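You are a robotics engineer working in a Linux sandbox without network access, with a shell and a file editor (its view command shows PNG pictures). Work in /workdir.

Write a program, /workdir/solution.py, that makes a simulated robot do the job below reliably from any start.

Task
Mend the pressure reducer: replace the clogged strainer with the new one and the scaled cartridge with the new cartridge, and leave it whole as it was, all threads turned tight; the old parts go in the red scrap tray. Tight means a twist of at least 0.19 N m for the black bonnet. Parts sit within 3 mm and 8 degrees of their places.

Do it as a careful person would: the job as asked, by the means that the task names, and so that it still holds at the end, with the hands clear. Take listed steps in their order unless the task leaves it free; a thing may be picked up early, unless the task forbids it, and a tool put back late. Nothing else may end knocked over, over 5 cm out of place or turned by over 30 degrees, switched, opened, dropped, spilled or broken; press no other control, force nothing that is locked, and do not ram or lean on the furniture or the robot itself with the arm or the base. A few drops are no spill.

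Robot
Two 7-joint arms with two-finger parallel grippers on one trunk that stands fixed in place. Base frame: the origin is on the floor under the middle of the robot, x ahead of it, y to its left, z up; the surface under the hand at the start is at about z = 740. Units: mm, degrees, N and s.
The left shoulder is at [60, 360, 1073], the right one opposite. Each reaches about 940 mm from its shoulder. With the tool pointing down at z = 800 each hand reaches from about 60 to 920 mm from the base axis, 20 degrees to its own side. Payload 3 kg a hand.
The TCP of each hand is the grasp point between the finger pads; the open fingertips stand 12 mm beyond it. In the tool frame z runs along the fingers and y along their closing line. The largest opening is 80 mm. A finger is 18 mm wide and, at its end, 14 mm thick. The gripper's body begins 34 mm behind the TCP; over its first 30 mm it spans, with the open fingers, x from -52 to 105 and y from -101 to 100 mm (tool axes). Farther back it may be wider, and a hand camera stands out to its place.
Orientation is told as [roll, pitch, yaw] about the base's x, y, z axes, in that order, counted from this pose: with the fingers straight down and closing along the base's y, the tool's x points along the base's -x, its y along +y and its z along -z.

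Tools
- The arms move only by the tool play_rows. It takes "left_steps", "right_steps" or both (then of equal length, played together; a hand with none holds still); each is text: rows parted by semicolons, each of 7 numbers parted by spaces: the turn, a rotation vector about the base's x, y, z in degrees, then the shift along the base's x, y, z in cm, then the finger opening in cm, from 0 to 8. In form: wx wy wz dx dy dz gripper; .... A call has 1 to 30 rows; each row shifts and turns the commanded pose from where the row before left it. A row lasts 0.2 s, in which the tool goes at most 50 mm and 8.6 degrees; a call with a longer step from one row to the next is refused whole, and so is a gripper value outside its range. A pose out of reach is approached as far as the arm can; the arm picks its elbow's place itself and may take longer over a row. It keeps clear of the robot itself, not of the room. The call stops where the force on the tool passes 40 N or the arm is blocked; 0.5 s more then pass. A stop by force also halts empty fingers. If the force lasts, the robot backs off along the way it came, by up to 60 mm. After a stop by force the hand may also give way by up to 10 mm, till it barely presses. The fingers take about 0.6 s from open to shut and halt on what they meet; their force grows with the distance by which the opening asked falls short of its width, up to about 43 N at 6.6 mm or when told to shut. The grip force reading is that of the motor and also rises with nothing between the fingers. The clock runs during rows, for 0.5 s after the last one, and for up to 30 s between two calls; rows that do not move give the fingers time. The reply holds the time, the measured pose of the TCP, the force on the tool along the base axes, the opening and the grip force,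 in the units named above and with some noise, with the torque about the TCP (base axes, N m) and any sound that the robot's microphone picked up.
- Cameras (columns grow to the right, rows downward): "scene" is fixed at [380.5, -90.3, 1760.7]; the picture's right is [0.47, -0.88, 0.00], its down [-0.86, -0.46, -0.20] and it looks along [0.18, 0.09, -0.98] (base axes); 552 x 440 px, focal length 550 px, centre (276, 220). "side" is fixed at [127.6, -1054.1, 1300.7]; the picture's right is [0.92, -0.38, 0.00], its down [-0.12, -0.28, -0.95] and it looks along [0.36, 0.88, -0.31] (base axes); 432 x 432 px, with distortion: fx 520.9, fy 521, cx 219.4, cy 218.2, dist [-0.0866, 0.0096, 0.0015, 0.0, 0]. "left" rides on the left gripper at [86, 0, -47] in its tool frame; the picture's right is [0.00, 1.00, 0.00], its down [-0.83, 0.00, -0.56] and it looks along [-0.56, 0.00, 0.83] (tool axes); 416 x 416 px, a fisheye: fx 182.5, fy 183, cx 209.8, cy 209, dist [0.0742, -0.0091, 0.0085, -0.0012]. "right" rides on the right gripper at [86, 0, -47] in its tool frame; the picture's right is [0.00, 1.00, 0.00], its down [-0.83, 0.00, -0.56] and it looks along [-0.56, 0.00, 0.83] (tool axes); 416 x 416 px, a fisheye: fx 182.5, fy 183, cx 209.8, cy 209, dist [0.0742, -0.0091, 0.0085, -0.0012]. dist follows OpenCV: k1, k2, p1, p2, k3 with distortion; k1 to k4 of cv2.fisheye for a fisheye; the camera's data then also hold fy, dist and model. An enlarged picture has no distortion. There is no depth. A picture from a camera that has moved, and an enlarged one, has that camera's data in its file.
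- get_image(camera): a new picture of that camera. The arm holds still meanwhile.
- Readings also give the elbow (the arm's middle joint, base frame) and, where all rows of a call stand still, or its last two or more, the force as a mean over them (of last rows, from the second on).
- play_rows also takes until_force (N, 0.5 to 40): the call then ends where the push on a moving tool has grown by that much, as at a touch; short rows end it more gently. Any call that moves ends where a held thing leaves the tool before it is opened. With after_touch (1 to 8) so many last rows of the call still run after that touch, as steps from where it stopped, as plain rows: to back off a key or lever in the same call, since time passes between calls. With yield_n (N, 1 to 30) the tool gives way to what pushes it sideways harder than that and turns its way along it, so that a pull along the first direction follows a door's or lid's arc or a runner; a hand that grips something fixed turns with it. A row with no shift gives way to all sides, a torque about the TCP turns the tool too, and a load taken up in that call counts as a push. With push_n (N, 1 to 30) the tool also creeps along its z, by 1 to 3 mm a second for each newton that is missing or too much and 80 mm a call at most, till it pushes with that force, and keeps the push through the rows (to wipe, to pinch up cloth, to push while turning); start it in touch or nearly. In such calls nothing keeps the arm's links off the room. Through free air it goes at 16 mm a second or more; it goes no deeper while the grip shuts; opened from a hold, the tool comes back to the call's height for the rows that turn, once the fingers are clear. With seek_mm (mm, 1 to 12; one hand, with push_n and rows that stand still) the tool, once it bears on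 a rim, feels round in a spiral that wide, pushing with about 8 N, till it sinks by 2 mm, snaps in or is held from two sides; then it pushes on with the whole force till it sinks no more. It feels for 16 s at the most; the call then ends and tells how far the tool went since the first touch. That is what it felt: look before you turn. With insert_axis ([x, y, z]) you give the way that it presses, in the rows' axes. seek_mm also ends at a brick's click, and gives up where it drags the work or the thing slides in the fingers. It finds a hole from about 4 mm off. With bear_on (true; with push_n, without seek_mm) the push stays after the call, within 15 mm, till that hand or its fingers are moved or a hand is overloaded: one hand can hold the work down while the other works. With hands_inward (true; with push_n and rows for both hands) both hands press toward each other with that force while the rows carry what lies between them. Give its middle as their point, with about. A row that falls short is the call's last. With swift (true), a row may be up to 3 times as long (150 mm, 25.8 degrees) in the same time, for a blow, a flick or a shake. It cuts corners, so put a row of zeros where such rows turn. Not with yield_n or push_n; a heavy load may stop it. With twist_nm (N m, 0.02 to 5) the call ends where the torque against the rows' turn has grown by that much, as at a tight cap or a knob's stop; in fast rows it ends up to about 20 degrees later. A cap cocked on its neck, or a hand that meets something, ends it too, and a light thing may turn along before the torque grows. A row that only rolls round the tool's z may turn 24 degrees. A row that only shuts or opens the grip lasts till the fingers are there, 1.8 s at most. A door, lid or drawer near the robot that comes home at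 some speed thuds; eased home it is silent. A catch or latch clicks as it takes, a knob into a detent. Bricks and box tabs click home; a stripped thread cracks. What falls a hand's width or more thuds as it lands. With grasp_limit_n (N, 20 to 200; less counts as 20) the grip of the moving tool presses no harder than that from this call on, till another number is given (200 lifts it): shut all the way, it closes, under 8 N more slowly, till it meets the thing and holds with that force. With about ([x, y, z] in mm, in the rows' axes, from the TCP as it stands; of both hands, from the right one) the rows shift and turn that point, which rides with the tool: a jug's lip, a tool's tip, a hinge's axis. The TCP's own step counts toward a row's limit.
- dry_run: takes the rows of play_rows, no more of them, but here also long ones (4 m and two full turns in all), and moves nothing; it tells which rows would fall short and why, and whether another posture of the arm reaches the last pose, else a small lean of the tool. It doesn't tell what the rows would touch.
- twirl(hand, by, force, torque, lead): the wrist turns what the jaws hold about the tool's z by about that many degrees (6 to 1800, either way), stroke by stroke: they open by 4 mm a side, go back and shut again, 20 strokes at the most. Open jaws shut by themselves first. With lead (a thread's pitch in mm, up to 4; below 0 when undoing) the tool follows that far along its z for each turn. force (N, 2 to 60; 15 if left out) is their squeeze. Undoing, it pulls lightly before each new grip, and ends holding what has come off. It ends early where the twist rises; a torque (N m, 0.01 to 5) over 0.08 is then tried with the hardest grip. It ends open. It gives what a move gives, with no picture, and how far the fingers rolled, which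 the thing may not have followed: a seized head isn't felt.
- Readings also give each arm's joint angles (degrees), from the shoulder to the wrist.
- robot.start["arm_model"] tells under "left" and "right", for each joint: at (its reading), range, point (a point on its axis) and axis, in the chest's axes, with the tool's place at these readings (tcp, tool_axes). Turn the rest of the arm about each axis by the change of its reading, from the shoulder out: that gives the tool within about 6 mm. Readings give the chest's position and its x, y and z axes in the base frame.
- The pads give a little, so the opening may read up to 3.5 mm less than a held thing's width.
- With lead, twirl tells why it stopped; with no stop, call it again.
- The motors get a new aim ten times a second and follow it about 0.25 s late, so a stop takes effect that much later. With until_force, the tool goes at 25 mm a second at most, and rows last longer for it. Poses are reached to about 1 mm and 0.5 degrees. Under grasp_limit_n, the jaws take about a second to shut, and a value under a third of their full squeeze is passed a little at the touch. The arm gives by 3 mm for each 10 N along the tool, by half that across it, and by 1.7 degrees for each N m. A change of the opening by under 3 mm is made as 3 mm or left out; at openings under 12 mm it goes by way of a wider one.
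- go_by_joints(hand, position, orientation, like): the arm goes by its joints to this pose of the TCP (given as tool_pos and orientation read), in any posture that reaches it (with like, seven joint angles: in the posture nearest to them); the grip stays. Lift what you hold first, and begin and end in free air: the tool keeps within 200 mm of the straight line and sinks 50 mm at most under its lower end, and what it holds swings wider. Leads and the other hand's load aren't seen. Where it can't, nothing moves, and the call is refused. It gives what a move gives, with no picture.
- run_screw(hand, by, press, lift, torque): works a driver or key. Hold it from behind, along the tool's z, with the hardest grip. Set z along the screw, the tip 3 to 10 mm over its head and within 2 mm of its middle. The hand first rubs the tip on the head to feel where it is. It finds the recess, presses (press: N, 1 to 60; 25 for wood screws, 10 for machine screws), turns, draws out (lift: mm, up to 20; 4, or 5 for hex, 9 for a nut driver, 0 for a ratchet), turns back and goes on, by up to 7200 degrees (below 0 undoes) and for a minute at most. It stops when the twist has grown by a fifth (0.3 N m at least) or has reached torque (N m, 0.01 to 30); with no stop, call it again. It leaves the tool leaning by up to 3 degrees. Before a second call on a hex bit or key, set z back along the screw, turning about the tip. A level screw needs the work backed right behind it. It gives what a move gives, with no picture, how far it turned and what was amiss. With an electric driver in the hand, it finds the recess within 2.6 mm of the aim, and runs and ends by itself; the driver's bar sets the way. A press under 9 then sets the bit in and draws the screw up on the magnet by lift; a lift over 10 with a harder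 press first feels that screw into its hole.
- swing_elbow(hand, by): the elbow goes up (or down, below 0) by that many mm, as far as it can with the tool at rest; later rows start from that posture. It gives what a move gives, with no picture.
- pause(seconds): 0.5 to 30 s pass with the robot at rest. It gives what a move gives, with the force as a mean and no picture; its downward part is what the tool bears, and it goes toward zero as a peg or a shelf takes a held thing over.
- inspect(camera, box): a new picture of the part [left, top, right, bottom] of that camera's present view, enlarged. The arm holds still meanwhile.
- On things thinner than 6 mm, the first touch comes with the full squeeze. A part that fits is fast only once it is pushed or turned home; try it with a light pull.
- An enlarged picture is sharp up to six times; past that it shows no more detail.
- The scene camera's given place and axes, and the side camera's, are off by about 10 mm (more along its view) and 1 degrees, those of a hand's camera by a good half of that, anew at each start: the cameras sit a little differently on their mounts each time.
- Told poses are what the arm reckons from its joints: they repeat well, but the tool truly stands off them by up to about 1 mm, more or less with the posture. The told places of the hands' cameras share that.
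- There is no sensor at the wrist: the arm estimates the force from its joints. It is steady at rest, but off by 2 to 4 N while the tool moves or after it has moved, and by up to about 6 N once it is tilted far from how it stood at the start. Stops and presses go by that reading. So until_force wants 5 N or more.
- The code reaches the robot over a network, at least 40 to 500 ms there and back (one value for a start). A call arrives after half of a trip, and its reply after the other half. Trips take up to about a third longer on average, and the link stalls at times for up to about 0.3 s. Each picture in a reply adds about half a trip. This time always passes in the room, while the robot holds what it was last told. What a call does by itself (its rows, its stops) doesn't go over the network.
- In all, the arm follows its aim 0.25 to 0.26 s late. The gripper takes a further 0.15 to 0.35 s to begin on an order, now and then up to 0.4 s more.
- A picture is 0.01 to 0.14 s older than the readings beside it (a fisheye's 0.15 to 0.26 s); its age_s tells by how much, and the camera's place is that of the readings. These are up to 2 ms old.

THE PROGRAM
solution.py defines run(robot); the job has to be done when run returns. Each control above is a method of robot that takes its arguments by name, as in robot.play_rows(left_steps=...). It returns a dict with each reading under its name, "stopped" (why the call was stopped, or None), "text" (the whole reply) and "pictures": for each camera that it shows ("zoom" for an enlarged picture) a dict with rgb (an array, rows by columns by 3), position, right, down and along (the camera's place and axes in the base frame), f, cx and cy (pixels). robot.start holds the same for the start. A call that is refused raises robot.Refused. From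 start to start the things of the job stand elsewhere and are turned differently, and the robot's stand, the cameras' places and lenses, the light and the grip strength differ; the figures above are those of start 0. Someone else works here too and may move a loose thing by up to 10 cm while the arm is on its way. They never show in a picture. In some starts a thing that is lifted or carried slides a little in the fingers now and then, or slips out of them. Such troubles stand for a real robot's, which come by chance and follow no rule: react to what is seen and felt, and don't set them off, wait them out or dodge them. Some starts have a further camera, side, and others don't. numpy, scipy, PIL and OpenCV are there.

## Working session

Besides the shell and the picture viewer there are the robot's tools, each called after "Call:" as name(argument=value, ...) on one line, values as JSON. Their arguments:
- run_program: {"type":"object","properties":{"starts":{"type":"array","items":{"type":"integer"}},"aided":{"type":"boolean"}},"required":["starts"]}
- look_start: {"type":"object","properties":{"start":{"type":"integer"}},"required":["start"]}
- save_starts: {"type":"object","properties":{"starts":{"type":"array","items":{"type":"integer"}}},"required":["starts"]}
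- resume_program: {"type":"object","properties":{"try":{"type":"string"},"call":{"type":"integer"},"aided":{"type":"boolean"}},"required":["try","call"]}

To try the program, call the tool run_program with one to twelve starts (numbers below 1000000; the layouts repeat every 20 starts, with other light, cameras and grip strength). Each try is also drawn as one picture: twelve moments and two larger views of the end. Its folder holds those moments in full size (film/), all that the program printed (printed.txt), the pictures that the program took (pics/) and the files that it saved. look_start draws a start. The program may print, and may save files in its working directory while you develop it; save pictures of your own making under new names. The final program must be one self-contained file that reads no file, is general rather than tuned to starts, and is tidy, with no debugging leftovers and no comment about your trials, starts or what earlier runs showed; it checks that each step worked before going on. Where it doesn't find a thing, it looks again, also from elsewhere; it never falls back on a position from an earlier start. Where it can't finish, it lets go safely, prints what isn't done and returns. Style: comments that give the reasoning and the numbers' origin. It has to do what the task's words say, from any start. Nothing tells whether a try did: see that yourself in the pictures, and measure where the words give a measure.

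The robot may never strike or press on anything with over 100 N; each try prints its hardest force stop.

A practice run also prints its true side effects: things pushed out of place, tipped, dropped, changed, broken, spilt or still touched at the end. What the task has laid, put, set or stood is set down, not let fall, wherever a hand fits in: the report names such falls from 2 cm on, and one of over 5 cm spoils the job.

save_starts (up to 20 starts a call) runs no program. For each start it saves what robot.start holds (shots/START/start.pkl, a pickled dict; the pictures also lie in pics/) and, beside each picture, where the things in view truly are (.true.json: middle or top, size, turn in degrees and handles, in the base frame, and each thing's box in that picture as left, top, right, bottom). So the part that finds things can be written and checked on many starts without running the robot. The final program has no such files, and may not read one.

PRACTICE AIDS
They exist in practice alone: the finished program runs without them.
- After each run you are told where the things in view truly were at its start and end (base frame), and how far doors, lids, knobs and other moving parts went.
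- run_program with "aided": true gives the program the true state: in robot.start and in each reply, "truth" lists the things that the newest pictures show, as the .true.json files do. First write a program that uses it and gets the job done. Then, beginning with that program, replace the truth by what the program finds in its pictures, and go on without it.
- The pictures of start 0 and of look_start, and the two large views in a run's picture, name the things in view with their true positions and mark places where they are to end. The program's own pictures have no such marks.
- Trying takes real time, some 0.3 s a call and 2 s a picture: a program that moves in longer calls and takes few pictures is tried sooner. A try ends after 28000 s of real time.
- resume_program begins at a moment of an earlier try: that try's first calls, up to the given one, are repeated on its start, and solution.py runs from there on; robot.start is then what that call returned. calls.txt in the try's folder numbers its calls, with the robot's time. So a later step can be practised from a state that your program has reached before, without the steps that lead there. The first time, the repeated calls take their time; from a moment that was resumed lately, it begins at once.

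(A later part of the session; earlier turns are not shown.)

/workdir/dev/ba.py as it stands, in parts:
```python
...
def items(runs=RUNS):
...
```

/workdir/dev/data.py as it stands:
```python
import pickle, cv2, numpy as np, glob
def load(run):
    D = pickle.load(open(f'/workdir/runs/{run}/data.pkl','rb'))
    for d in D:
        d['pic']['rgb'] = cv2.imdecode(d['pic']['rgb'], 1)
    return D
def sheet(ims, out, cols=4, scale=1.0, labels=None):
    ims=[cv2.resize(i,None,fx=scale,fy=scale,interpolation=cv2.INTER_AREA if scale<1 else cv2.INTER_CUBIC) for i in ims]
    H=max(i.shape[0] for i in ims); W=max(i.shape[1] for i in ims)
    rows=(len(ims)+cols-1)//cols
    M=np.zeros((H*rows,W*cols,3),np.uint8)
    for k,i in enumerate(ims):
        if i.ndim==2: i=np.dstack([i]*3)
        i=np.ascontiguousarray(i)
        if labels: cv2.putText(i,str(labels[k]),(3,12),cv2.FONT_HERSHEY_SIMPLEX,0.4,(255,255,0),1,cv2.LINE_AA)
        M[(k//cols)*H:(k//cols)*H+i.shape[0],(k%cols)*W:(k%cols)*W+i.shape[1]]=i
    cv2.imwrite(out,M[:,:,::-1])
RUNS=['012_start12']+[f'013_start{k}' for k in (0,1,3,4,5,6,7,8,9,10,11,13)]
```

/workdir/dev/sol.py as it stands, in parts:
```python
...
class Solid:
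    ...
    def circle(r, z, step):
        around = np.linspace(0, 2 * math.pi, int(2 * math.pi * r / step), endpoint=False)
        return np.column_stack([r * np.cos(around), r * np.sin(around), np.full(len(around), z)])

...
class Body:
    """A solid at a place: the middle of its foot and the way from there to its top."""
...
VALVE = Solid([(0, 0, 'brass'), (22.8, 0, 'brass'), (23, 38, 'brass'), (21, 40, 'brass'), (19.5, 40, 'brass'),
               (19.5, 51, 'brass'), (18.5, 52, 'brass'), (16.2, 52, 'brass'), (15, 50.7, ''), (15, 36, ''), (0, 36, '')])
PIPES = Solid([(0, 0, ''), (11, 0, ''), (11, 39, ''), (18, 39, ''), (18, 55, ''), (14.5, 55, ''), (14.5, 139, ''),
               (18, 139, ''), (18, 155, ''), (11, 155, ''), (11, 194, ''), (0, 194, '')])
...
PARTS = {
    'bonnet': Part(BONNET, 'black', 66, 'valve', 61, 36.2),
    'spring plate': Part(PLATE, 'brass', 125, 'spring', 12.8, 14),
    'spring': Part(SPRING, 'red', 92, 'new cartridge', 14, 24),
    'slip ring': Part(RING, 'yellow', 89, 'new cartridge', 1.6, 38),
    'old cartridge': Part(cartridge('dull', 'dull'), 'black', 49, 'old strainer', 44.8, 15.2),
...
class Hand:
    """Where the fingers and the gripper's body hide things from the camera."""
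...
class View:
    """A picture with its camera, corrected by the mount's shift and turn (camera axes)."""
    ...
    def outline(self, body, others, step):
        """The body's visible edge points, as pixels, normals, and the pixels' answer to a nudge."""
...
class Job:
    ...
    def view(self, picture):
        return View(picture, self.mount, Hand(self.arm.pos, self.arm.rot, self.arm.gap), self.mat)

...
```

```bash
cd /workdir; cut -c1-190 runs/015_start2/log.txt | head -210
```

```text
   5.1     fit #1 bonnet sc 0.61 foot [528.6 -33.4 808.7] tilt 0.2 shift [ 0.5 -1.3  2.7] err [-6.5  1.7  2.7] 0
   7.9     fit #2 bonnet sc 0.59 foot [528.6 -33.1 808.4] tilt 0.1 shift [ 0.   0.2 -0.2] err [-6.5  1.9  2.4] 0
  10.7     fit #3 bonnet sc 0.57 foot [532.7 -29.5 808.5] tilt 0.3 shift [ 3.9  3.9 -0.1] err [-2.5  5.8  2.5] 0
  13.8     fit #4 bonnet sc 0.62 foot [534.7 -33.9 802.5] tilt 0.1 shift [-0.3  1.2  0.2] err [-0.4  1.1 -3.5] 0
  16.8     fit #5 bonnet sc 0.59 foot [535.3 -35.5 804.7] tilt 0.6 shift [ 0.1 -0.3  0.4] err [-0.2 -0.3 -1.3] 0
  19.0     fit #6 bonnet sc 0.59 foot [534.3 -34.5 804.4] tilt 0.4 shift [-1.   0.5 -0.3] err [-1.1  0.5 -1.6] 0
  22.0     fit #7 bonnet sc 0.54 foot [535.  -35.2 804.7] tilt 0.2 shift [ 0.4 -0.3  0. ] err [-0.  -0.4 -1.3] 0
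  25.1     fit #8 bonnet sc 0.56 foot [534.7 -34.8 804.7] tilt 0.3 shift [ 0.  -0.   0.1] err [-0.1 -0.  -1.3] 0
  28.1     fit #9 bonnet sc 0.58 foot [534.6 -35.4 804.6] tilt 0.3 shift [ 0.  -0.3 -0. ] err [-0.1 -0.3 -1.4] 0
  36.6   find_tray None [ 620.5  -35.1 1037.7] [-0.3  0.   0.1] 80.1
  36.6   tray [467.5 152.6 738.6] 171.1 [464.0, 152.0, 744.0] 171.0
  36.6 FIND NEW STRAINER [ 620.5  -35.1 1037.7] [-0.3  0.   0.1] 80.1
  36.6     fit #15 new strainer sc 0.65 foot [450.2  -9.2 738.5] tilt 0.1 shift [-0.7 -2.1 -0.2] err [ 0.2  0.8 -1. ] 0
  36.6 FIND NEW CARTRIDGE [ 620.5  -35.1 1037.7] [-0.3  0.   0.1] 80.1
  36.6     fit #17 new cartridge sc 0.7 foot [ 617.4 -148.5  737.3] tilt 0.2 shift [-1.6 -1.6 -1.3] err [ 0.3 -0.6 -2.2] 0
  36.6 SURVEY [534.9 -35.1 738.6] mount [-1.86, 3.2, 6.76, 0.02, -0.02, 0.06] pipes 89
  36.6 PICK BONNET [ 620.5  -35.1 1037.7] [-0.3  0.   0.1] 80.1
  36.6     travel [534.9 -35.1 931.5] [0 0 5] clear 20.0
  42.3     fit #19 bonnet sc 0.6 foot [535.4 -35.3 804.4] tilt 0.2 shift [ 0.4 -0.2 -0.3] err [ 0.3 -0.3 -1.6] 0
  49.3   unscrew bonnet [534.5 -35.2 876.8] [ 0.  -0.2  5. ] 35.5
  49.3     fit #20 bonnet sc 0.57 foot [535.5 -35.2 804.2] tilt 0.1 shift [ 0.1  0.1 -0.1] err [ 0.4 -0.2 -1.8] 0
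 127.1   park bonnet [535.1 -36.2 896.2] [-1.000e-01  0.000e+00  1.849e+02] 35.0
 127.1   spot [96.  0.  0.] cpu 0.7
 127.1     travel [631.7 -35.1 823.2] [  0   0 185] clear 20.0
 135.9   lower bonnet [631.3 -35.5 822.8] [  0.    0.  184.9] 35.0
 135.9     fit #22 bonnet sc 0.54 foot [631.2 -36.  749.4] tilt 0.4 shift [ 1.  -0.4 -0.9] err [-0.5 -0.9 -1.6] 0
 140.1     fit #23 bonnet sc 0.55 foot [631.3 -34.6 738. ] tilt 0.2 shift [-0.2  0.1  0. ] err [-0.5 -0.5 -2. ] 0
 140.1   short by -0.65
 140.1   release bonnet [631.5 -34.2 811.4] [0.000e+00 1.000e-01 1.849e+02] 35.0
 143.8     fit #24 bonnet sc 0.58 foot [631.2 -34.4 738.5] tilt 0.4 shift [0.  0.2 0.5] err [-0.5 -0.3 -1.5] 0
 143.8 PICK SPRING PLATE [631.  -34.2 863.9] [  0.    0.  184.9] 50.0
 143.8     travel [534.9 -35.1 933.4] [  0   0 185] clear 20.0
 147.7     fit #26 spring plate sc 0.66 foot [535.2 -35.3 863.2] tilt 0.2 shift [ 0.3 -0.2 -0.4] err [ 0.2 -0.2 -1.8] 0
 153.8   park spring plate [534.7 -35.4 888. ] [-1.000e-01  0.000e+00  1.849e+02] 12.9
 153.8   spot [ 48. 144.   0.] cpu 0.79
 153.8     travel [583.2 109.4 775.4] [ 0  0 50] clear 20.0
 163.4   lower spring plate [582.6 108.8 774.7] [-0.1 -0.1 50. ] 12.9
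 163.4     fit #28 spring plate sc 0.62 foot [582.3 108.2 750.6] tilt 0.6 shift [-0.1 -0.2  0.7] err [-0.8 -0.8 -1.4] 0
 167.4      >> [583.4, 110.3, 762.6] [-0.1, -0.1, 50.0] 12.9 [-0.1, 0.5, 0.9] ['stopped in row 6 (right hand): the force on the tool changed by as much as was asked; the commanded pose now l
 167.4     fit #29 spring plate sc 0.59 foot [583.2 109.  738. ] tilt 0.7 shift [ 0.  -0.7 -0.5] err [ 0. -1. -2.] 0
 167.4   short by -0.6
 167.4   release spring plate [583.4 110.3 762.6] [-0.1 -0.1 50. ] 12.9
 170.6     fit #30 spring plate sc 0.7 foot [583.2 109.2 737.7] tilt 0.1 shift [ 0.1  0.2 -0.4] err [ 0.2 -0.8 -2.3] 0
 170.6 PICK SPRING [583.1 109.5 807.4] [-0.1 -0.1 50. ] 28.1
 170.6     travel [534.9 -35.1 901.6] [ 0  0 50] clear 20.0
 175.0     fit #32 spring sc 0.39 foot [536.1 -33.1 827. ] tilt 0.7 shift [ 1.3  2.1 -3.7] err [ 1.3  2.  -5.3] 0
 181.1   park spring [536.4 -33.8 853.3] [ 0.  -0.1 50. ] 24.1
 181.1   spot [112. 112.   0.] cpu 0.69
 181.1     travel [647.1  76.2 777. ] [ 0  0 35] clear 20.0
 189.5   lower spring [647.   75.7 776.6] [ 0.  -0.1 35.1] 24.1
 189.5     fit #34 spring sc 0.34 foot [649.1  78.5 750.5] tilt 1.4 shift [2.5 1.9 0.2] err [ 3.6  3.5 -5.8] 0
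 189.5     fit #34 spring sc 0.31 foot [647.5  76.  751.5] tilt 1.2 shift [ 0.8 -0.3  1.2] err [ 1.9  1.3 -4.8] 0
 193.9     fit #35 spring sc 0.29 foot [649.2  77.9 736.3] tilt 1.1 shift [1.9 1.1 0.9] err [ 3.4  3.3 -4.9] 0
 193.9     fit #35 spring sc 0.31 foot [645.5  74.4 738.4] tilt 0.5 shift [-1.9 -2.6  3. ] err [-0.3 -0.5 -2.8] 0
 193.9   short by -3.18
 193.9   release spring [647.5  76.3 761.8] [ 0.   0.  35.1] 24.1
 197.1     fit #36 spring sc 0.42 foot [645.8  74.7 736.7] tilt 1.1 shift [-1.5 -2.3  1.3] err [ 0.1 -0.1 -3.5] 0
 197.1 PICK SLIP RING [647.7  76.2 807. ] [ 0.  -0.1 35. ] 38.2
 197.1     travel [534.9 -35.1 886.2] [ 0  0 35] clear 20.0
 201.3     fit #38 slip ring sc 0.7 foot [535.2 -35.4 827.4] tilt 0.2 shift [ 0.3 -0.3 -0.3] err [ 0.3 -0.4 -1.6] 0
 207.5   park slip ring [535.6 -36.1 841.3] [ 0.  -0.1 35. ] 36.6
 207.5   spot [ 96. 176.   0.] cpu 0.62
 207.5     travel [631.6 140.5 764.6] [ 0  0 65] clear 20.0
 216.7   lower slip ring [631.8 140.1 764.5] [ 0.   0.1 64.9] 36.6
 216.7     fit #40 slip ring sc 0.6 foot [632.1 140.2 750.3] tilt 0.5 shift [ 1.  -0.3 -0.3] err [ 0.1 -0.8 -2.7] 0
 221.0     fit #41 slip ring sc 0.62 foot [631.2 141.1 738. ] tilt 0.2 shift [-0.2  0.   0.1] err [ 0.2 -0.9 -2. ] 0
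 221.0   short by -0.65
 221.0   release slip ring [631.  140.9 752.1] [-0.1  0.  64.8] 36.6
 224.3     fit #42 slip ring sc 0.72 foot [630.8 140.8 737.9] tilt 0.0 shift [-0.4 -0.2 -0.1] err [-0.2 -1.2 -2.1] 0
 224.3 PICK OLD CARTRIDGE [630.5 140.5 795.2] [-0.1  0.  64.8] 51.7
 224.3     travel [534.9 -35.1 889.4] [ 0  0 65] clear 20.0
 228.9     fit #44 spring plate sc 0.0 foot [589.3 112.1 739.3] tilt 0.1 shift [6.2 2.9 1.6] err [ 11.3 -65.9  -0.7] 0
 228.9 FIND SPRING PLATE [535.3 -35.5 889. ] [-0.1  0.  64.8] 29.6
 228.9     fit #46 spring plate sc 0.62 foot [578.5 176.7 738.7] tilt 0.5 shift [-0.4 -4.2  0.1] err [ 0.6 -1.3 -1.3] 0
 228.9 PRINT old cartridge: something has been moved
 228.9 RECOVER NONE [535.3 -35.5 889. ] [-0.1  0.  64.8] 29.6
 236.0 PICK OLD CARTRIDGE [535.  -35.7 919.1] [-0.1  0.  64.8] 49.6
 236.0     travel [534.9 -35.1 889.4] [ 0  0 65] clear 20.0
 238.7     fit #48 old cartridge sc 0.6 foot [535.5 -35.5 787. ] tilt 0.1 shift [ 0.7 -0.4 -0.7] err [ 0.6 -0.5 -1.5] 0
 244.9   scrap old cartridge [536.1 -35.5 844.3] [-0.1  0.  65.3] 14.5
 244.9     travel [491.9 148.8 840. ] [ 0  0 65] clear 20.0
 252.5   find_tray old cartridge [491.7 149.4 840.7] [-0.1  0.  65.3] 14.5
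 252.5   tray [465.  150.6 738.6] 170.3 [464.0, 152.0, 744.0] 171.0
 252.5     travel [489.3 146.5 812. ] [ 0  0 65] clear 20.0
 256.1   lower old cartridge [489.2 146.7 812.2] [-0.1  0.  65.3] 14.5
 256.1     fit #51 old cartridge sc 0.6 foot [489.1 146.5 755.1] tilt 0.2 shift [ 0.4 -0.2  0.2] err [ 0.2 -0.6 -2.4] 0
 260.0      >> [489.0, 146.6, 799.0] [-0.1, 0.0, 65.3] 14.5 [0.9, 0.9, 0.4] ['stopped in row 6 (right hand): the force on the tool changed by as much as was asked; the commanded pose now l']
 260.0     fit #52 old cartridge sc 0.59 foot [488.8 146.2 741.9] tilt 0.2 shift [-0.  -0.1  0. ] err [-0.1 -0.8 -1.6] 0
 260.0   short by -0.7
 260.0   release old cartridge [489.  146.6 799. ] [-0.1  0.  65.3] 14.5
 263.2     fit #53 old cartridge sc 0.49 foot [489.  146.5 742.1] tilt 0.1 shift [0.1 0.3 0.2] err [ 0.1 -0.5 -1.4] 0
 263.2 PICK OLD STRAINER [489.1 145.9 844. ] [-0.1  0.  65.3] 29.6
 263.2     travel [534.9 -35.1 871.6] [ 0  0 65] clear 20.0
 267.7     fit #55 old strainer sc 0.67 foot [535.3 -35.6 781.9] tilt 0.2 shift [ 0.4 -0.6 -0.7] err [ 0.3 -0.7 -1.6] 0
 273.7   scrap old strainer [535.3 -35.9 826.1] [ 0.1 -0.1 64.9] 36.7
 273.7     travel [441.4 154.5 826.8] [ 0  0 65] clear 20.0
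 281.7   find_tray old strainer [440.9 154.2 826.6] [ 0.1 -0.1 64.9] 36.6
 281.7   tray [463.6 150.9 738.6] 170.66 [464.0, 152.0, 744.0] 171.0
 281.7     travel [439.8 154.7 798.8] [  0   0 -25] clear 16.0
 287.3   lower old strainer [439.9 154.4 798.5] [  0.5   0.  -24.8] 36.6
 287.3     fit #58 old strainer sc 0.6 foot [440.5 154.2 754.9] tilt 0.8 shift [ 0.1 -0.5  0.6] err [ 0.3 -0.9 -1.6] 1
 291.2     fit #59 old strainer sc 0.56 foot [439.8 155.4 742. ] tilt 0.5 shift [-0.1 -0.1 -0.1] err [-0.3 -0.7 -1.5] 0
 291.2   short by -0.62
 291.2   release old strainer [439.4 155.8 785.8] [  0.4   0.  -25.3] 36.6
 294.6     fit #60 old strainer sc 0.64 foot [439.9 155.7 741.8] tilt 0.3 shift [ 0.2  0.4 -0.2] err [-0.2 -0.3 -1.7] 0
 294.6 PICK NEW STRAINER [439.9 155.3 828.3] [  0.4   0.  -25.3] 51.7
 294.6     travel [450.3  -9.2 827.5] [  0   0 -25] clear 20.0
 298.4     fit #62 new strainer sc 0.72 foot [449.7  -9.8 738.1] tilt 0.1 shift [-0.6 -0.6 -0.4] err [-0.3  0.2 -1.4] 0
 304.5   install new strainer [449.4 -10.3 782.2] [  0.4   0.1 -25.3] 36.6
 304.5     travel [534.7 -35.2 868. ] [  0   0 -25] clear 20.0
 309.6     fit #63 valve sc 0.45 foot [534.8 -35.4 760.3] tilt 0.4 shift [-0.  -0.2 -0.4]
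 309.6   lower new strainer [534.5 -36.3 868.3] [  0.4   0.1 -25.3] 36.6
 309.6     fit #64 new strainer sc 0.64 foot [534.3 -36.4 824.4] tilt 0.1 shift [-0.5 -0.5  0.2] err [ 0.2 -0.4 -2.1] 0
 314.2      >> [535.3, -34.0, 854.0] [0.4, 0.1, -25.3] 36.6 [0.3, 1.2, 2.6] ['stopped in row 7 (right hand): the force on the tool changed by as much as was asked; the commanded pose now l']
 314.2     fit #65 new strainer sc 0.64 foot [535.2 -34.3 810.2] tilt 0.1 shift [ 0.2 -0.2  0.1] err [ 0.2 -0.3 -1.3] 0
 314.2   short by 27.51
 319.8      >> [534.3, -34.6, 826.0] [0.2, 0.2, -25.0] 36.4 [-0.5, 0.1, 1.9] ['stopped in row 5 (right hand): it sank and bears again, or is held from two sides; the commanded pose is now t'
 319.8     fit #66 new strainer sc 0.6 foot [534.2 -35.1 782.1] tilt 0.2 shift [ 0.1 -0.2 -0. ] err [ 0.2 -0.1 -2.4] 0
 319.8   release new strainer [534.3 -34.6 826. ] [  0.2   0.2 -25. ] 36.4
 322.9     fit #67 new strainer sc 0.71 foot [534.5 -34.8 782. ] tilt 0.1 shift [ 0.3  0.3 -0.1] err [-0.5 -0.8 -1.5] 0
 322.9 PICK NEW CARTRIDGE [534.2 -34.5 870.7] [  0.2   0.2 -25. ] 52.4
 322.9     travel [ 617.3 -148.7  839.1] [  0   0 -40] clear 20.0
 326.6     fit #69 new cartridge sc 0.69 foot [ 617.4 -148.6  737.9] tilt 0.1 shift [0.1 0.  0.5] err [ 0.4 -0.6 -1.6] 0
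 333.2   install new cartridge [ 617.9 -148.6  795.1] [  0.    0.  -40.1] 14.5
 333.2     travel [535.4 -35.  889.5] [  0   0 -40] clear 20.0
 339.0     fit #70 new strainer sc 0.64 foot [534.5 -34.9 782.4] tilt 0.0 shift [ 0.  -0.1  0.4] err [-0.5 -0.9 -1.1] 0
 339.0   lower new cartridge [535.8 -35.1 889.6] [  0.1   0.  -40.1] 14.5
 339.0     fit #71 new cartridge sc 0.68 foot [535.8 -34.8 832.3] tilt 0.8 shift [ 0.1  0.1 -0.1] err [ 0.5 -1.  -2.2] 1
 347.9     fit #72 new cartridge sc 0.68 foot [535.4 -34.5 787.3] tilt 0.6 shift [0.1 0.2 0.5] err [ 0.  -0.5 -2.2] 0
 347.9   short by -0.33
 347.9   release new cartridge [535.3 -34.8 844.1] [  0.    0.  -40.1] 14.5
 351.7     fit #73 new cartridge sc 0.69 foot [535.  -35.  786.7] tilt 0.1 shift [-0.  -0.5 -0.6] err [ 0.  -1.  -1.8] 0
 351.7 PICK SLIP RING [534.4 -35.3 887. ] [  0.    0.  -40.1] 29.6
 351.7     travel [630.8 140.8 796.5] [  0   0 110] clear 20.0
 358.7     fit #75 slip ring sc 0.76 foot [630.8 141.  737.7] tilt 0.2 shift [ 0.   0.2 -0.2] err [-0.2 -1.  -2.3] 0
 365.0   install slip ring [631.5 141.4 751.5] [  0.3  -0.2 109.9] 37.1
 365.0     travel [535.5 -34.7 870.1] [  0   0 110] clear 20.0
 372.3     fit #76 new cartridge sc 0.73 foot [534.3 -34.4 786.9] tilt 0.2 shift [-0.6  0.6  0.2] err [-0.6 -0.3 -1.6] 0
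 372.3   lower slip ring [535.9 -34.7 869.3] [  0.3  -0.2 109.9] 37.1
 372.3     fit #77 slip ring sc 0.59 foot [535.5 -34.8 855.8] tilt 0.2 shift [0.2 0.2 0.3] err [-0.5  0.2 -2.2] 0
 379.1      >> [535.1, -33.3, 840.6] [0.3, -0.2, 109.9] 37.1 [-0.3, 0.9, 0.7] ['stopped in row 18 (right hand): the force on the tool changed by as much as was asked; the commanded pose now 
 379.1     fit #78 slip ring sc 0.59 foot [535.1 -33.7 827.2] tilt 0.3 shift [ 0.4 -0.3  0.1] err [ 0.1 -0.7 -1.8] 0
 379.1   short by -0.46
 379.1   release slip ring [535.1 -33.3 840.6] [  0.3  -0.2 109.9] 37.1
 382.4     fit #79 slip ring sc 0.71 foot [534.9 -33.7 827.3] tilt 0.3 shift [-0.2 -0.   0.1] err [-0.1 -0.7 -1.7] 0
 382.4 PICK SPRING [535.1 -33.7 885.2] [  0.3  -0.2 109.9] 52.0
 382.4     travel [646.2  74.9 807.7] [  0   0 125] clear 12.0
 386.7     fit #81 spring sc 0.39 foot [646.3  74.1 738. ] tilt 0.5 shift [ 0.3 -0.6  1.3] err [ 0.4 -0.8 -2.3] 0
 392.6   install spring [646.1  73.9 764.2] [1.00e-01 0.00e+00 1.25e+02] 24.1
 392.6     travel [534.7 -35.3 884.1] [  0   0 125] clear 20.0
 399.5     fit #82 new cartridge sc 0.68 foot [534.6 -33.9 787. ] tilt 0.2 shift [0.3 0.4 0.2] err [-0.3  0.  -1.5] 0
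 399.5   lower spring [534.5 -35.3 883.8] [ 1.00e-01 -1.00e-01  1.25e+02] 24.1
 399.5     fit #83 spring sc 0.31 foot [532.8 -33.9 856.6] tilt 0.8 shift [-1.7  1.1 -1. ] err [-1.   0.2 -2.7] 0
 399.5     fit #83 spring sc 0.33 foot [530.8 -31.9 851.7] tilt 2.1 shift [-4.4  3.7 -5.9] err [-3.6  2.7 -7.5] 0
 406.0      >> [535.0, -34.2, 856.6] [0.0, 0.0, 125.0] 24.1 [1.6, 1.3, 0.9] ['stopped in row 17 (right hand): the force on the tool changed by as much as was asked; the commanded pose now ']
 406.0     fit #84 spring sc 0.34 foot [533.7 -32.5 826.1] tilt 2.0 shift [-2.2  1.7 -4.3] err [-0.9  0.8 -6.2] 0
 406.0     fit #84 spring sc 0.29 foot [533.6 -32.6 826. ] tilt 0.4 shift [-1.6  1.3 -4.4] err [-0.3  0.5 -6.2] 0
 406.0   short by -0.25
 406.0   release spring [535.  -34.2 856.6] [  0.   0. 125.] 24.1
 409.4     fit #85 spring sc 0.39 foot [534.3 -33.1 828.9] tilt 0.1 shift [-1.   0.8 -1.5] err [ 0.3 -0.1 -3.3] 0
 409.4 PICK SPRING PLATE [534.5 -34.2 901.6] [  0.   0. 125.] 38.2
 409.4     travel [578.7 176.6 808.5] [ 0  0 65] clear 20.0
 414.2     fit #87 spring plate sc 0.7 foot [577.8 177.5 737.9] tilt 0.0 shift [-0.7  0.8 -0.9] err [-0.2 -0.5 -2.1] 0
 420.4   install spring plate [577.7 177.4 762.5] [ 0.1  0.  65. ] 12.9
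 420.4     travel [534.8 -35.2 905.1] [ 0  0 65] clear 20.0
 428.4     fit #88 spring sc 0.35 foot [534.4 -33.3 827. ] tilt 0.3 shift [ 0.  -0.2 -1.9] err [ 0.3 -0.3 -5.2] 0
 428.4   lower spring plate [535.1 -35.  905.1] [ 0.2 -0.1 65. ] 12.9
 428.4     fit #89 spring plate sc 0.61 foot [534.8 -34.9 880.9] tilt 0.3 shift [-0.4 -0.1  0.4] err [-0.2 -1.  -1.1] 0
 433.2      >> [534.7, -33.6, 887.9] [0.2, -0.1, 65.0] 12.9 [-0.4, -0.3, 0.8] ['stopped in row 9 (right hand): the force on the tool changed by as much as was asked; the commanded pose now l
 433.2     fit #90 spring plate sc 0.66 foot [534.6 -33.4 863.1] tilt 0.4 shift [ 0.2  0.1 -0.6] err [-0.3 -0.5 -1.9] 0
 433.2   short by -0.53
 433.2   release spring plate [534.7 -33.6 887.9] [ 0.2 -0.1 65. ] 12.9
 436.5     fit #91 spring plate sc 0.68 foot [534.6 -33.4 863.1] tilt 0.1 shift [-0.  0.  0.] err [-0.4 -0.4 -1.9] 0
 436.5 PICK BONNET [534.7 -33.6 933. ] [ 0.2 -0.1 65. ] 28.1
 436.5     travel [631.7 -34.2 865.3] [ 0  0 50] clear 20.0
 440.2     fit #93 bonnet sc 0.61 foot [631.3 -34.2 738.3] tilt 0.2 shift [-0.3 -0.1 -0.2] err [-0.8 -0.4 -1.7] 0
 446.8   install bonnet [630.6 -34.3 811.5] [-0.1 -0.1 50.2] 36.2
 446.8     travel [534.4 -35.1 970.3] [ 0  0 50] clear 20.0
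 453.3     fit #94 valve sc 0.47 foot [534.7 -35.7 760.2] tilt 1.2 shift [ 0.1  0.  -0.1]
 453.3   lower bonnet [533.6 -35.2 970.4] [-0.1 -0.1 50.2] 36.2
 453.3     fit #95 bonnet sc 0.61 foot [534.6 -34.6 897. ] tilt 0.1 shift [ 0.3  0.7 -0.2] err [ 0.5 -0.6 -2. ] 0
 468.1      >> [534.6, -35.3, 884.8] [-0.1, -0.1, 50.2] 36.2 [0.7, 2.2, 0.8] ['stopped in row 25 (right hand): the force on the tool changed by as much as was asked; the commanded pose now '
 468.1     fit #96 bonnet sc 0.59 foot [535.3 -35.  811.3] tilt 0.1 shift [-0.2 -0.4 -0.1] err [ 0.3 -0.  -1.7] 0
 468.1   short by -0.38
 468.1   release bonnet [534.6 -35.3 884.8] [-0.1 -0.1 50.2] 36.2
 471.6     fit #97 bonnet sc 0.61 foot [534.9 -35.3 811.3] tilt 0.1 shift [-0.4 -0.3  0.1] err [-0.1 -0.4 -1.7] 0
 471.6 PICK BONNET [534.4 -35.4 938.4] [-0.1 -0.1 50.2] 50.2
 471.6     travel [534.9 -35.4 938.2] [ 0  0 50] clear 20.0
 473.4     fit #99 bonnet sc 0.62 foot [534.9 -35.  811.5] tilt 0.1 shift [-0.   0.2  0.2] err [-0.1 -0.1 -1.5] 0
 479.9   tighten bonnet [535.  -35.2 884.8] [-0.1 -0.1 49.7] 36.2
 558.2      >> [535.6, -35.1, 878.1] [-0.2, 0.2, -39.1] 36.2 [1.0, 1.1, 0.4] ['stopped in row 16 (right hand): the torque grew by the amount asked; the commanded pose is now the measured on'
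 565.1       twist 0.05
 568.4       twist 0.71
 569.7       twist 0.64
 571.0       twist 0.38
 572.3       twist 0.09
 573.6       twist 0.82
 574.9       twist 0.77
 576.2       twist 0.59
 576.2     fit #100 bonnet sc 0.58 foot [535.3 -35.  804.3] tilt 0.2 shift [-0.3 -0.4 -1.2] err [ 0.2 -0.  -1.7] 0
 576.2   release bonnet [535.7 -34.7 878.8] [ 0.   0.1 49.6] 36.2
 579.6     fit #101 bonnet sc 0.61 foot [535.  -35.1 804.6] tilt 0.2 shift [-0.2 -0.2  0.3] err [-0.  -0.3 -1.4] 0
 579.6     travel [ 620.9  -35.1 1038.6] [0 0 0] clear 20.0
 584.1 PRINT Done.
 584.1 END bonnet [535.0, -35.0, 857.0] 0
 584.1 END spring [534.0, -33.0, 852.0] 0
 584.1 END spring plate [535.0, -33.0, 876.0] 0
 584.1 END slip ring [535.0, -33.0, 833.0] 0
 584.1 END old cartridge [489.0, 147.0, 773.0] 0
 584.1 END old strainer [440.0, 156.0, 763.0] 0
```

```bash
cd /workdir; cut -c1-190 runs/015_start14/log.txt | awk '/PICK spring /{c++} c>=2' | head -60; echo ...; cut -c1-220 runs/015_start14/log.txt | tail -75
```

```text
...
 706.3      >> [484.1, -34.5, 885.0] [-0.2, 0.2, -25.1] 35.1 [-1.3, -0.7, 1.6] ['stops so far: 1, the hardest at 40 N']
 706.3   tighten bonnet [484.1 -34.5 885. ] [ -0.2   0.2 -25.1] 35.1
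 707.4      >> [484.1, -34.5, 884.9] [-0.2, 0.2, -25.1] 48.1 [-1.4, -0.6, 1.6] ['stops so far: 1, the hardest at 40 N']
 708.6      >> [484.1, -34.5, 885.0] [-0.2, 0.2, -25.1] 48.1 [-1.3, -0.7, 1.6] ['stops so far: 1, the hardest at 40 N']
 711.1      >> [483.4, -34.5, 884.6] [-0.3, 0.1, 140.1] 48.1 [-0.3, 0.8, -0.5] ['stops so far: 1, the hardest at 40 N']
 713.2      >> [483.9, -34.0, 884.9] [-0.3, 0.1, 140.0] 36.2 [0.3, 3.7, -1.1] ['stops so far: 1, the hardest at 40 N']
 718.8      >> [485.9, -35.8, 884.2] [-0.3, -0.1, -40.2] 36.2 [5.6, -2.4, 0.5] ['stops so far: 1, the hardest at 40 N']
 720.5      >> [485.9, -35.8, 884.2] [-0.3, 0.0, -40.3] 48.3 [0.6, -0.8, 0.5] ['stops so far: 1, the hardest at 40 N']
 721.7      >> [485.9, -35.9, 884.2] [-0.3, 0.0, -40.3] 48.3 [0.6, -0.9, 0.5] ['stops so far: 1, the hardest at 40 N']
 724.5      >> [484.0, -34.6, 884.3] [-0.3, 0.3, 140.1] 48.3 [-0.5, 1.8, 0.2] ['stops so far: 1, the hardest at 40 N']
 726.8      >> [484.4, -34.4, 884.3] [-0.2, 0.3, 140.1] 36.2 [-1.0, 1.1, -0.9] ['stops so far: 1, the hardest at 40 N']
 732.0      >> [485.5, -35.4, 883.4] [-0.2, 0.0, -40.0] 36.2 [1.6, -1.8, -0.2] ['stops so far: 1, the hardest at 40 N']
 733.1      >> [484.5, -34.5, 883.5] [-0.2, 0.0, -40.1] 48.3 [0.4, -1.2, -0.4] ['stops so far: 1, the hardest at 40 N']
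 734.2      >> [484.5, -34.6, 883.5] [-0.2, 0.0, -40.0] 48.3 [0.4, -1.3, -0.4] ['stops so far: 1, the hardest at 40 N']
 737.0      >> [483.9, -34.3, 883.0] [0.0, 0.2, 140.2] 48.3 [-0.1, 2.7, -1.4] ['stops so far: 1, the hardest at 40 N']
 739.2      >> [484.2, -34.3, 883.1] [0.0, 0.2, 140.1] 36.2 [-0.2, 2.6, -1.1] ['stops so far: 1, the hardest at 40 N']
 743.9      >> [485.8, -35.8, 882.1] [-0.1, 0.0, -40.3] 36.2 [4.3, 1.4, 0.0] ['stops so far: 1, the hardest at 40 N']
 745.5      >> [485.8, -35.8, 882.0] [-0.1, 0.1, -40.5] 48.3 [-1.1, 2.0, 0.0] ['stops so far: 1, the hardest at 40 N']
 746.6      >> [485.8, -35.8, 882.1] [-0.1, 0.1, -40.5] 48.3 [-1.1, 2.0, 0.0] ['stops so far: 1, the hardest at 40 N']
 749.4      >> [484.0, -34.4, 881.8] [-0.1, 0.3, 140.0] 48.3 [-0.8, -1.1, -0.6] ['stops so far: 1, the hardest at 40 N']
 751.4      >> [483.9, -34.3, 881.8] [-0.1, 0.3, 139.9] 36.2 [-0.7, -0.7, -0.5] ['stops so far: 1, the hardest at 40 N']
 755.4      >> [486.1, -36.0, 880.9] [-0.2, -0.1, -40.3] 36.2 [5.3, 1.5, 0.5] ['stops so far: 1, the hardest at 40 N']
 757.1      >> [486.1, -36.1, 880.9] [-0.2, -0.1, -40.2] 48.3 [0.1, 2.3, 0.4] ['stops so far: 1, the hardest at 40 N']
 758.3      >> [486.1, -36.0, 880.9] [-0.2, -0.1, -40.2] 48.3 [0.1, 2.3, 0.5] ['stops so far: 1, the hardest at 40 N']
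 761.0      >> [484.2, -34.5, 881.4] [-0.2, 0.3, 140.1] 48.3 [-0.1, 0.3, -0.9] ['stops so far: 1, the hardest at 40 N']
 763.3      >> [484.2, -34.3, 881.4] [-0.2, 0.3, 140.0] 36.2 [-0.3, 0.6, -1.3] ['stops so far: 1, the hardest at 40 N']
 769.2      >> [485.5, -35.8, 880.3] [-0.3, -0.1, -40.1] 36.2 [0.5, -1.2, -1.6] ['stops so far: 1, the hardest at 40 N']
 770.6      >> [484.4, -34.5, 880.3] [-0.2, -0.1, -40.1] 48.3 [-1.5, 0.7, -0.8] ['stops so far: 1, the hardest at 40 N']
 771.7      >> [484.4, -34.6, 880.2] [-0.3, -0.1, -40.1] 48.3 [-1.5, 0.6, -0.9] ['stops so far: 1, the hardest at 40 N']
 774.5      >> [483.8, -34.8, 879.8] [-0.1, 0.1, 140.2] 48.3 [0.5, 0.0, -1.3] ['stops so far: 1, the hardest at 40 N']
 776.5      >> [484.3, -34.4, 879.8] [0.0, 0.1, 140.1] 36.2 [0.4, -0.5, -1.6] ['stops so far: 1, the hardest at 40 N']
 782.1      >> [485.6, -35.4, 879.0] [-0.1, 0.0, -40.2] 36.2 [4.6, -1.4, -0.2] ['stops so far: 1, the hardest at 40 N']
 783.9      >> [485.7, -35.4, 879.0] [-0.1, 0.0, -40.4] 48.3 [-1.2, -0.1, -0.5] ['stops so far: 1, the hardest at 40 N']
 785.1      >> [485.7, -35.4, 879.0] [-0.1, 0.0, -40.4] 48.3 [-1.2, -0.1, -0.5] ['stops so far: 1, the hardest at 40 N']
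 787.9      >> [483.7, -34.6, 879.0] [-0.2, 0.4, 140.0] 48.3 [0.3, 0.8, -0.9] ['stops so far: 1, the hardest at 40 N']
 790.2      >> [484.0, -34.2, 879.2] [-0.1, 0.2, 139.9] 36.2 [-0.5, 0.8, -0.6] ['stops so far: 1, the hardest at 40 N']
 794.4      >> [486.1, -35.6, 878.4] [-0.2, 0.1, -27.4] 36.2 [-0.3, 1.6, 0.4] ['stops so far: 1, the hardest at 40 N', 'stopped in row 15 (right hand): the torque grew by the amount asked; the commanded pose is now the m
 795.7      >> [486.0, -35.6, 878.4] [-0.2, 0.1, -26.8] 48.3 [-0.6, 1.1, 0.3] ['stops so far: 1, the hardest at 40 N']
 796.9      >> [486.1, -35.6, 878.4] [-0.2, 0.1, -26.8] 48.3 [-0.5, 1.2, 0.3] ['stops so far: 1, the hardest at 40 N']
 799.0      >> [485.8, -35.7, 878.4] [0.1, 0.0, 96.7] 48.3 [-1.2, 0.5, -1.7] ['stops so far: 1, the hardest at 40 N']
 800.0      >> [485.8, -35.6, 878.5] [0.1, 0.0, 96.6] 48.3 [-1.1, 0.5, -1.7] ['stops so far: 1, the hardest at 40 N']
 801.3      >> [485.8, -35.7, 878.4] [0.1, 0.0, 90.5] 48.3 [0.4, 0.9, -1.4] ['stops so far: 1, the hardest at 40 N']
 801.3       twist 0.09
 803.4      >> [485.1, -35.7, 878.5] [0.1, 0.0, 90.5] 36.2 [-2.9, -0.5, -0.7] ['stops so far: 1, the hardest at 40 N']
 804.8      >> [485.1, -35.7, 878.5] [0.1, 0.1, 85.1] 36.2 [-2.8, -0.5, 0.1] ['stops so far: 1, the hardest at 40 N']
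 804.8       twist 0.51
 806.1      >> [485.0, -35.7, 878.5] [0.1, 0.1, 79.4] 36.2 [-4.3, 0.0, 0.6] ['stops so far: 1, the hardest at 40 N']
 806.1       twist 0.53
 807.5      >> [485.0, -35.4, 878.5] [0.0, 0.1, 73.0] 35.9 [-3.6, -1.4, -0.5] ['stops so far: 1, the hardest at 40 N']
 807.5       twist 0.42
 808.9      >> [485.0, -35.5, 878.6] [0.0, 0.2, 67.0] 35.4 [-3.3, 0.4, -0.5] ['stops so far: 1, the hardest at 40 N']
 808.9       twist 0.08
 810.8      >> [485.1, -34.9, 878.5] [0.0, 0.3, 61.5] 35.4 [-2.6, 0.3, 0.2] ['stops so far: 1, the hardest at 40 N']
 810.8       twist 0.47
 812.1      >> [485.0, -35.0, 878.6] [0.0, 0.3, 55.6] 35.9 [-4.2, 0.8, -0.6] ['stops so far: 1, the hardest at 40 N']
 812.1       twist 0.46
 814.0      >> [485.3, -34.7, 878.6] [0.1, 0.2, 49.2] 36.2 [-3.1, 2.4, -1.4] ['stops so far: 1, the hardest at 40 N']
 814.0       twist 0.43
 814.0     fit #138 bonnet sc 0.52 foot [486.1 -33.9 804.5] tilt 0.2 shift [ 0.  -0.4 -1.1] err [ 1.2  1.  -1.5] 0
 814.0   release bonnet [485.3 -34.7 878.6] [ 0.1  0.2 49.2] 36.2
 816.0      >> [486.6, -35.4, 878.8] [0.1, 0.2, 48.6] 50.2 [-1.9, 0.4, -0.6] ['stops so far: 1, the hardest at 40 N']
 817.5      >> [485.9, -35.4, 931.1] [0.0, 0.1, 48.6] 50.2 [-1.1, 0.1, -0.7] ['stops so far: 1, the hardest at 40 N']
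 817.5     fit #139 bonnet sc 0.6 foot [485.7 -35.1 804.9] tilt 0.1 shift [-0.6 -1.1  0.4] err [ 0.7 -0.1 -1.1] 0
 817.5     travel [ 571.3  -35.2 1039.2] [0 0 0] clear 20.0
 820.0      >> [485.4, -35.5, 1039.6] [0.0, 0.1, 48.6] 50.2 [-1.1, 1.2, -2.8] ['stops so far: 1, the hardest at 40 N']
 822.2      >> [571.0, -35.5, 1039.3] [0.2, 0.1, 0.4] 50.2 [-1.3, 0.7, -1.4] ['stops so far: 1, the hardest at 40 N']
 822.2 PRINT Done.
 822.2 END bonnet [485.0, -35.0, 857.0] 0
 822.2 END spring [485.0, -35.0, 852.0] 0
 822.2 END spring plate [485.0, -34.0, 876.0] 0
 822.2 END slip ring [485.0, -35.0, 833.0] 0
 822.2 END old cartridge [460.0, 148.0, 773.0] 0
 822.2 END old strainer [414.0, 169.0, 763.0] 0
 822.2 END new strainer [485.0, -35.0, 803.0] 0
 822.2 END new cartridge [485.0, -35.0, 818.0] 0
```

```bash
cd /workdir; grep -n -B22 -A3 "passed its limit" runs/015_start14/log.txt | cut -c1-200 | head -40; head -16 runs/015_start14/log.txt | cut -c1-160; cd dev; cat > show.py <<'E'
import sys,pickle
from data import *
from sol import *
def getview(d, mount=None):
    return View(d['pic'], d['mount'] if mount is None else mount, Hand(d['pos'],d['rot'],d['gap']), d['mat'])
SOL={**{n:p.solid for n,p in PARTS.items()},'valve':VALVE,'pipes':PIPES}
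def others(d,name):
    o=[Body(SOL[n],*fa) for n,fa in d['things'].items() if n!=name]
    if d['held'] not in (None,name): o.append(Body(SOL[d['held']],*d['carried']))
    return o
def draw(view, body, others=[], scale=1, col=(0,255,255), im=None):
    if im is None: im=cv2.resize((255*(view.rgb/255.)**0.7).astype(np.uint8),None,fx=scale,fy=scale,interpolation=cv2.INTER_CUBIC)
    if body is not None:
        for u,v in view.outline(body,others,1.5)[0]: cv2.circle(im,(int((u+.5)*scale),int((v+.5)*scale)),0,col,-1)
    return im
if __name__=='__main__':
    D=load(sys.argv[1]); ims=[];lab=[]
    for k in map(int,sys.argv[2].split(',')):
        d=D[k]; v=getview(d); im=draw(v,None)
        if len(sys.argv)<4:
            for n,gf,ga,f,a,sc in d['fits'][-1:]: draw(v,Body(SOL[n],f,a),others(d,n),im=im)
        ims.append(im); lab.append('#%d %s %s'%(k,d['tag'],[round(float(f[-1]),2) for f in d['fits']]))
    sheet(ims,'/tmp/a.png',min(4,len(ims)),1.0,lab)
E
python show.py 015_start2 32,34,35,36,81,83,85,88 raw
```

```text
257- 612.7     fit #121 spring sc 0.39 foot [486.4 -35.5 830. ] tilt 1.7 shift [-2.7  0.6  4.2] err [-0.1 -0.4 -2.3] 0
258- 612.7 PICK SPRING PLATE [487.5 -35.7 898.1] [  0.   -0.2 -10.2] 38.1
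259- 612.7     travel [550.2 109.6 808.3] [  0   0 -55] clear 4.0
260- 617.0     fit #123 spring plate sc 0.65 foot [550.2 109.2 738.8] tilt 0.2 shift [-0.1 -0.5  0.3] err [ 0.1 -0.8 -1.2] 0
261- 623.2   install spring plate [550.6 109.  763.9] [  0.   -0.2 -54.8] 12.7
262- 623.2     travel [485.8 -35.4 906.9] [  0   0 -55] clear 20.0
263- 630.3     fit #124 spring sc 0.3 foot [487.7 -37.1 828. ] tilt 1.6 shift [ 1.3 -1.5 -2. ] err [ 1.3 -2.  -4.3] 0
264- 630.3   lower spring plate [486.8 -35.4 907.3] [  0.   -0.2 -54.9] 12.7
265- 630.3     fit #125 spring plate sc 0.59 foot [486.2 -34.7 882.1] tilt 0.4 shift [-0.2  0.4 -0.1] err [ 0.2 -0.8 -0.9] 0
266- 635.4      >> [487.8, -36.3, 888.9] [0.0, -0.2, -54.8] 12.7 [-1.1, 1.7, 1.9] ['stopped in row 10 (right hand): the force on the tool changed by as much as was asked; the commanded pose now ']
267- 635.4     fit #126 spring plate sc 0.69 foot [487.4 -36.  863.8] tilt 0.1 shift [ 0.3 -0.3  0. ] err [ 0.4 -1.  -1.2] 0
268- 635.4   short by -0.45
269- 635.4   release spring plate [487.8 -36.3 888.9] [  0.   -0.2 -54.8] 12.7
270- 638.8     fit #127 spring plate sc 0.64 foot [487.5 -35.8 864. ] tilt 0.2 shift [0.1 0.2 0.2] err [ 0.5 -0.8 -1. ] 0
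271- 638.8 PICK BONNET [487.5 -36.5 933.4] [  0.   -0.2 -54.9] 27.8
272- 638.8     travel [583.3  -2.  865.7] [  0   0 -25] clear 20.0
273- 642.7     fit #129 bonnet sc 0.6 foot [583.3  -2.4 738.9] tilt 0.2 shift [-0.1 -0.4 -0. ] err [ 0.2 -0.5 -1.1] 0
274- 649.6   install bonnet [583.4  -2.4 811.5] [ -0.1   0.2 -25. ] 35.1
275- 649.6     travel [485.1 -35.2 970.6] [  0   0 -25] clear 20.0
276- 656.1     fit #130 valve sc 0.49 foot [484.4 -34.8 760.5] tilt 1.2 shift [-0.2  0.4 -0.1]
277- 656.1   lower bonnet [484.7 -34.9 970.3] [ -0.2   0.2 -25. ] 35.1
278- 656.1     fit #131 bonnet sc 0.47 foot [485.9 -35.5 897. ] tilt 0.2 shift [ 1.4 -0.6 -0.7] err [ 1.8 -1.6 -2. ] 0
279: 671.0      >> [485.0, -35.0, 885.1] [0.0, 0.2, -25.0] 35.1 [-0.7, 1.7, -0.3] ['stops so far: 1, the hardest at 40 N', 'stopped in row 24 (right hand): the force on the tool passed its limit at 40
280: 671.0 PRINT bonnet: stopped in row 24 (right hand): the force on the tool passed its limit at 40 N (the readings are from after the stop)
281- 671.0 RECOVER BONNET [485.  -35.  885.1] [  0.    0.2 -25. ] 35.1
282- 673.8      >> [485.0, -35.0, 885.1] [0.0, 0.2, -25.0] 35.1 [-0.9, 1.7, 0.2] ['stops so far: 1, the hardest at 40 N']
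283- 675.3      >> [484.7, -34.9, 915.2] [-0.1, 0.2, -25.0] 35.1 [-2.1, 0.7, -3.4] ['stops so far: 1, the hardest at 40 N']
   4.8     fit #1 bonnet sc 0.64 foot [473.9 -34.2 818.2] tilt 0.6 shift [ 6.4  1.7 12.2] err [-10.6   0.7  12.2] 0
   8.3     fit #2 bonnet sc 0.59 foot [474.2 -32.1 817.4] tilt 0.3 shift [ 0.   2.1 -0.8] err [-10.6   2.7  11.4] 0
  11.2     fit #3 bonnet sc 0.56 foot [481.  -25.8 817.7] tilt 0.4 shift [ 5.8  7.  -0.2] err [-4.3  9.  11.7] 0
  14.3     fit #4 bonnet sc 0.59 foot [485.6 -35.6 806.5] tilt 0.3 shift [ 0.  -0.5  0. ] err [ 0.4 -0.9  0.5] 0
  17.5     fit #5 bonnet sc 0.58 foot [485.4 -34.7 805.8] tilt 0.1 shift [0.  0.7 0.1] err [ 0.5  0.2 -0.2] 0
  19.8     fit #6 bonnet sc 0.57 foot [485.3 -35.4 804.9] tilt 0.2 shift [ 0.1 -0.5 -0.3] err [ 0.3 -0.7 -1.1] 0
  22.9     fit #7 bonnet sc 0.5 foot [485.4 -35.4 805.5] tilt 0.1 shift [ 0.1 -0.2  0.3] err [ 0.5 -0.5 -0.5] 0
  26.1     fit #8 bonnet sc 0.55 foot [485.1 -35.  805.1] tilt 0.1 shift [-0.2  0.3 -0.1] err [ 0.3  0.  -0.9] 0
  29.3     fit #9 bonnet sc 0.52 foot [485.1 -35.2 805. ] tilt 0.2 shift [-0.3  0.2 -0.2] err [ 0.1 -0.  -1. ] 0
  38.2   find_tray None [ 571.4  -35.8 1039.3] [-0.2 -0.1  0.2] 79.9
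  38.2     travel [ 571.3  -35.2 1039.2] [0 0 0] clear None
  38.2     travel [ 515.3  -35.2 1039.2] [0 0 0] clear None
  41.2   tray [437.8 157.9 739.2] 154.23 [438.0, 158.0, 744.0] 154.0
  41.2 FIND NEW STRAINER [ 514.7  -35.2 1039.1] [-0.1 -0.2  0.1] 79.9
  41.2     fit #17 new strainer sc 0.59 foot [594.2 -86.8 739.9] tilt 0.3 shift [-3.1  0.3  0.7] err [-0.7  0.2  0.4] 0
  41.2 FIND NEW CARTRIDGE [ 514.7  -35.2 1039.1] [-0.1 -0.2  0.1] 79.9
```

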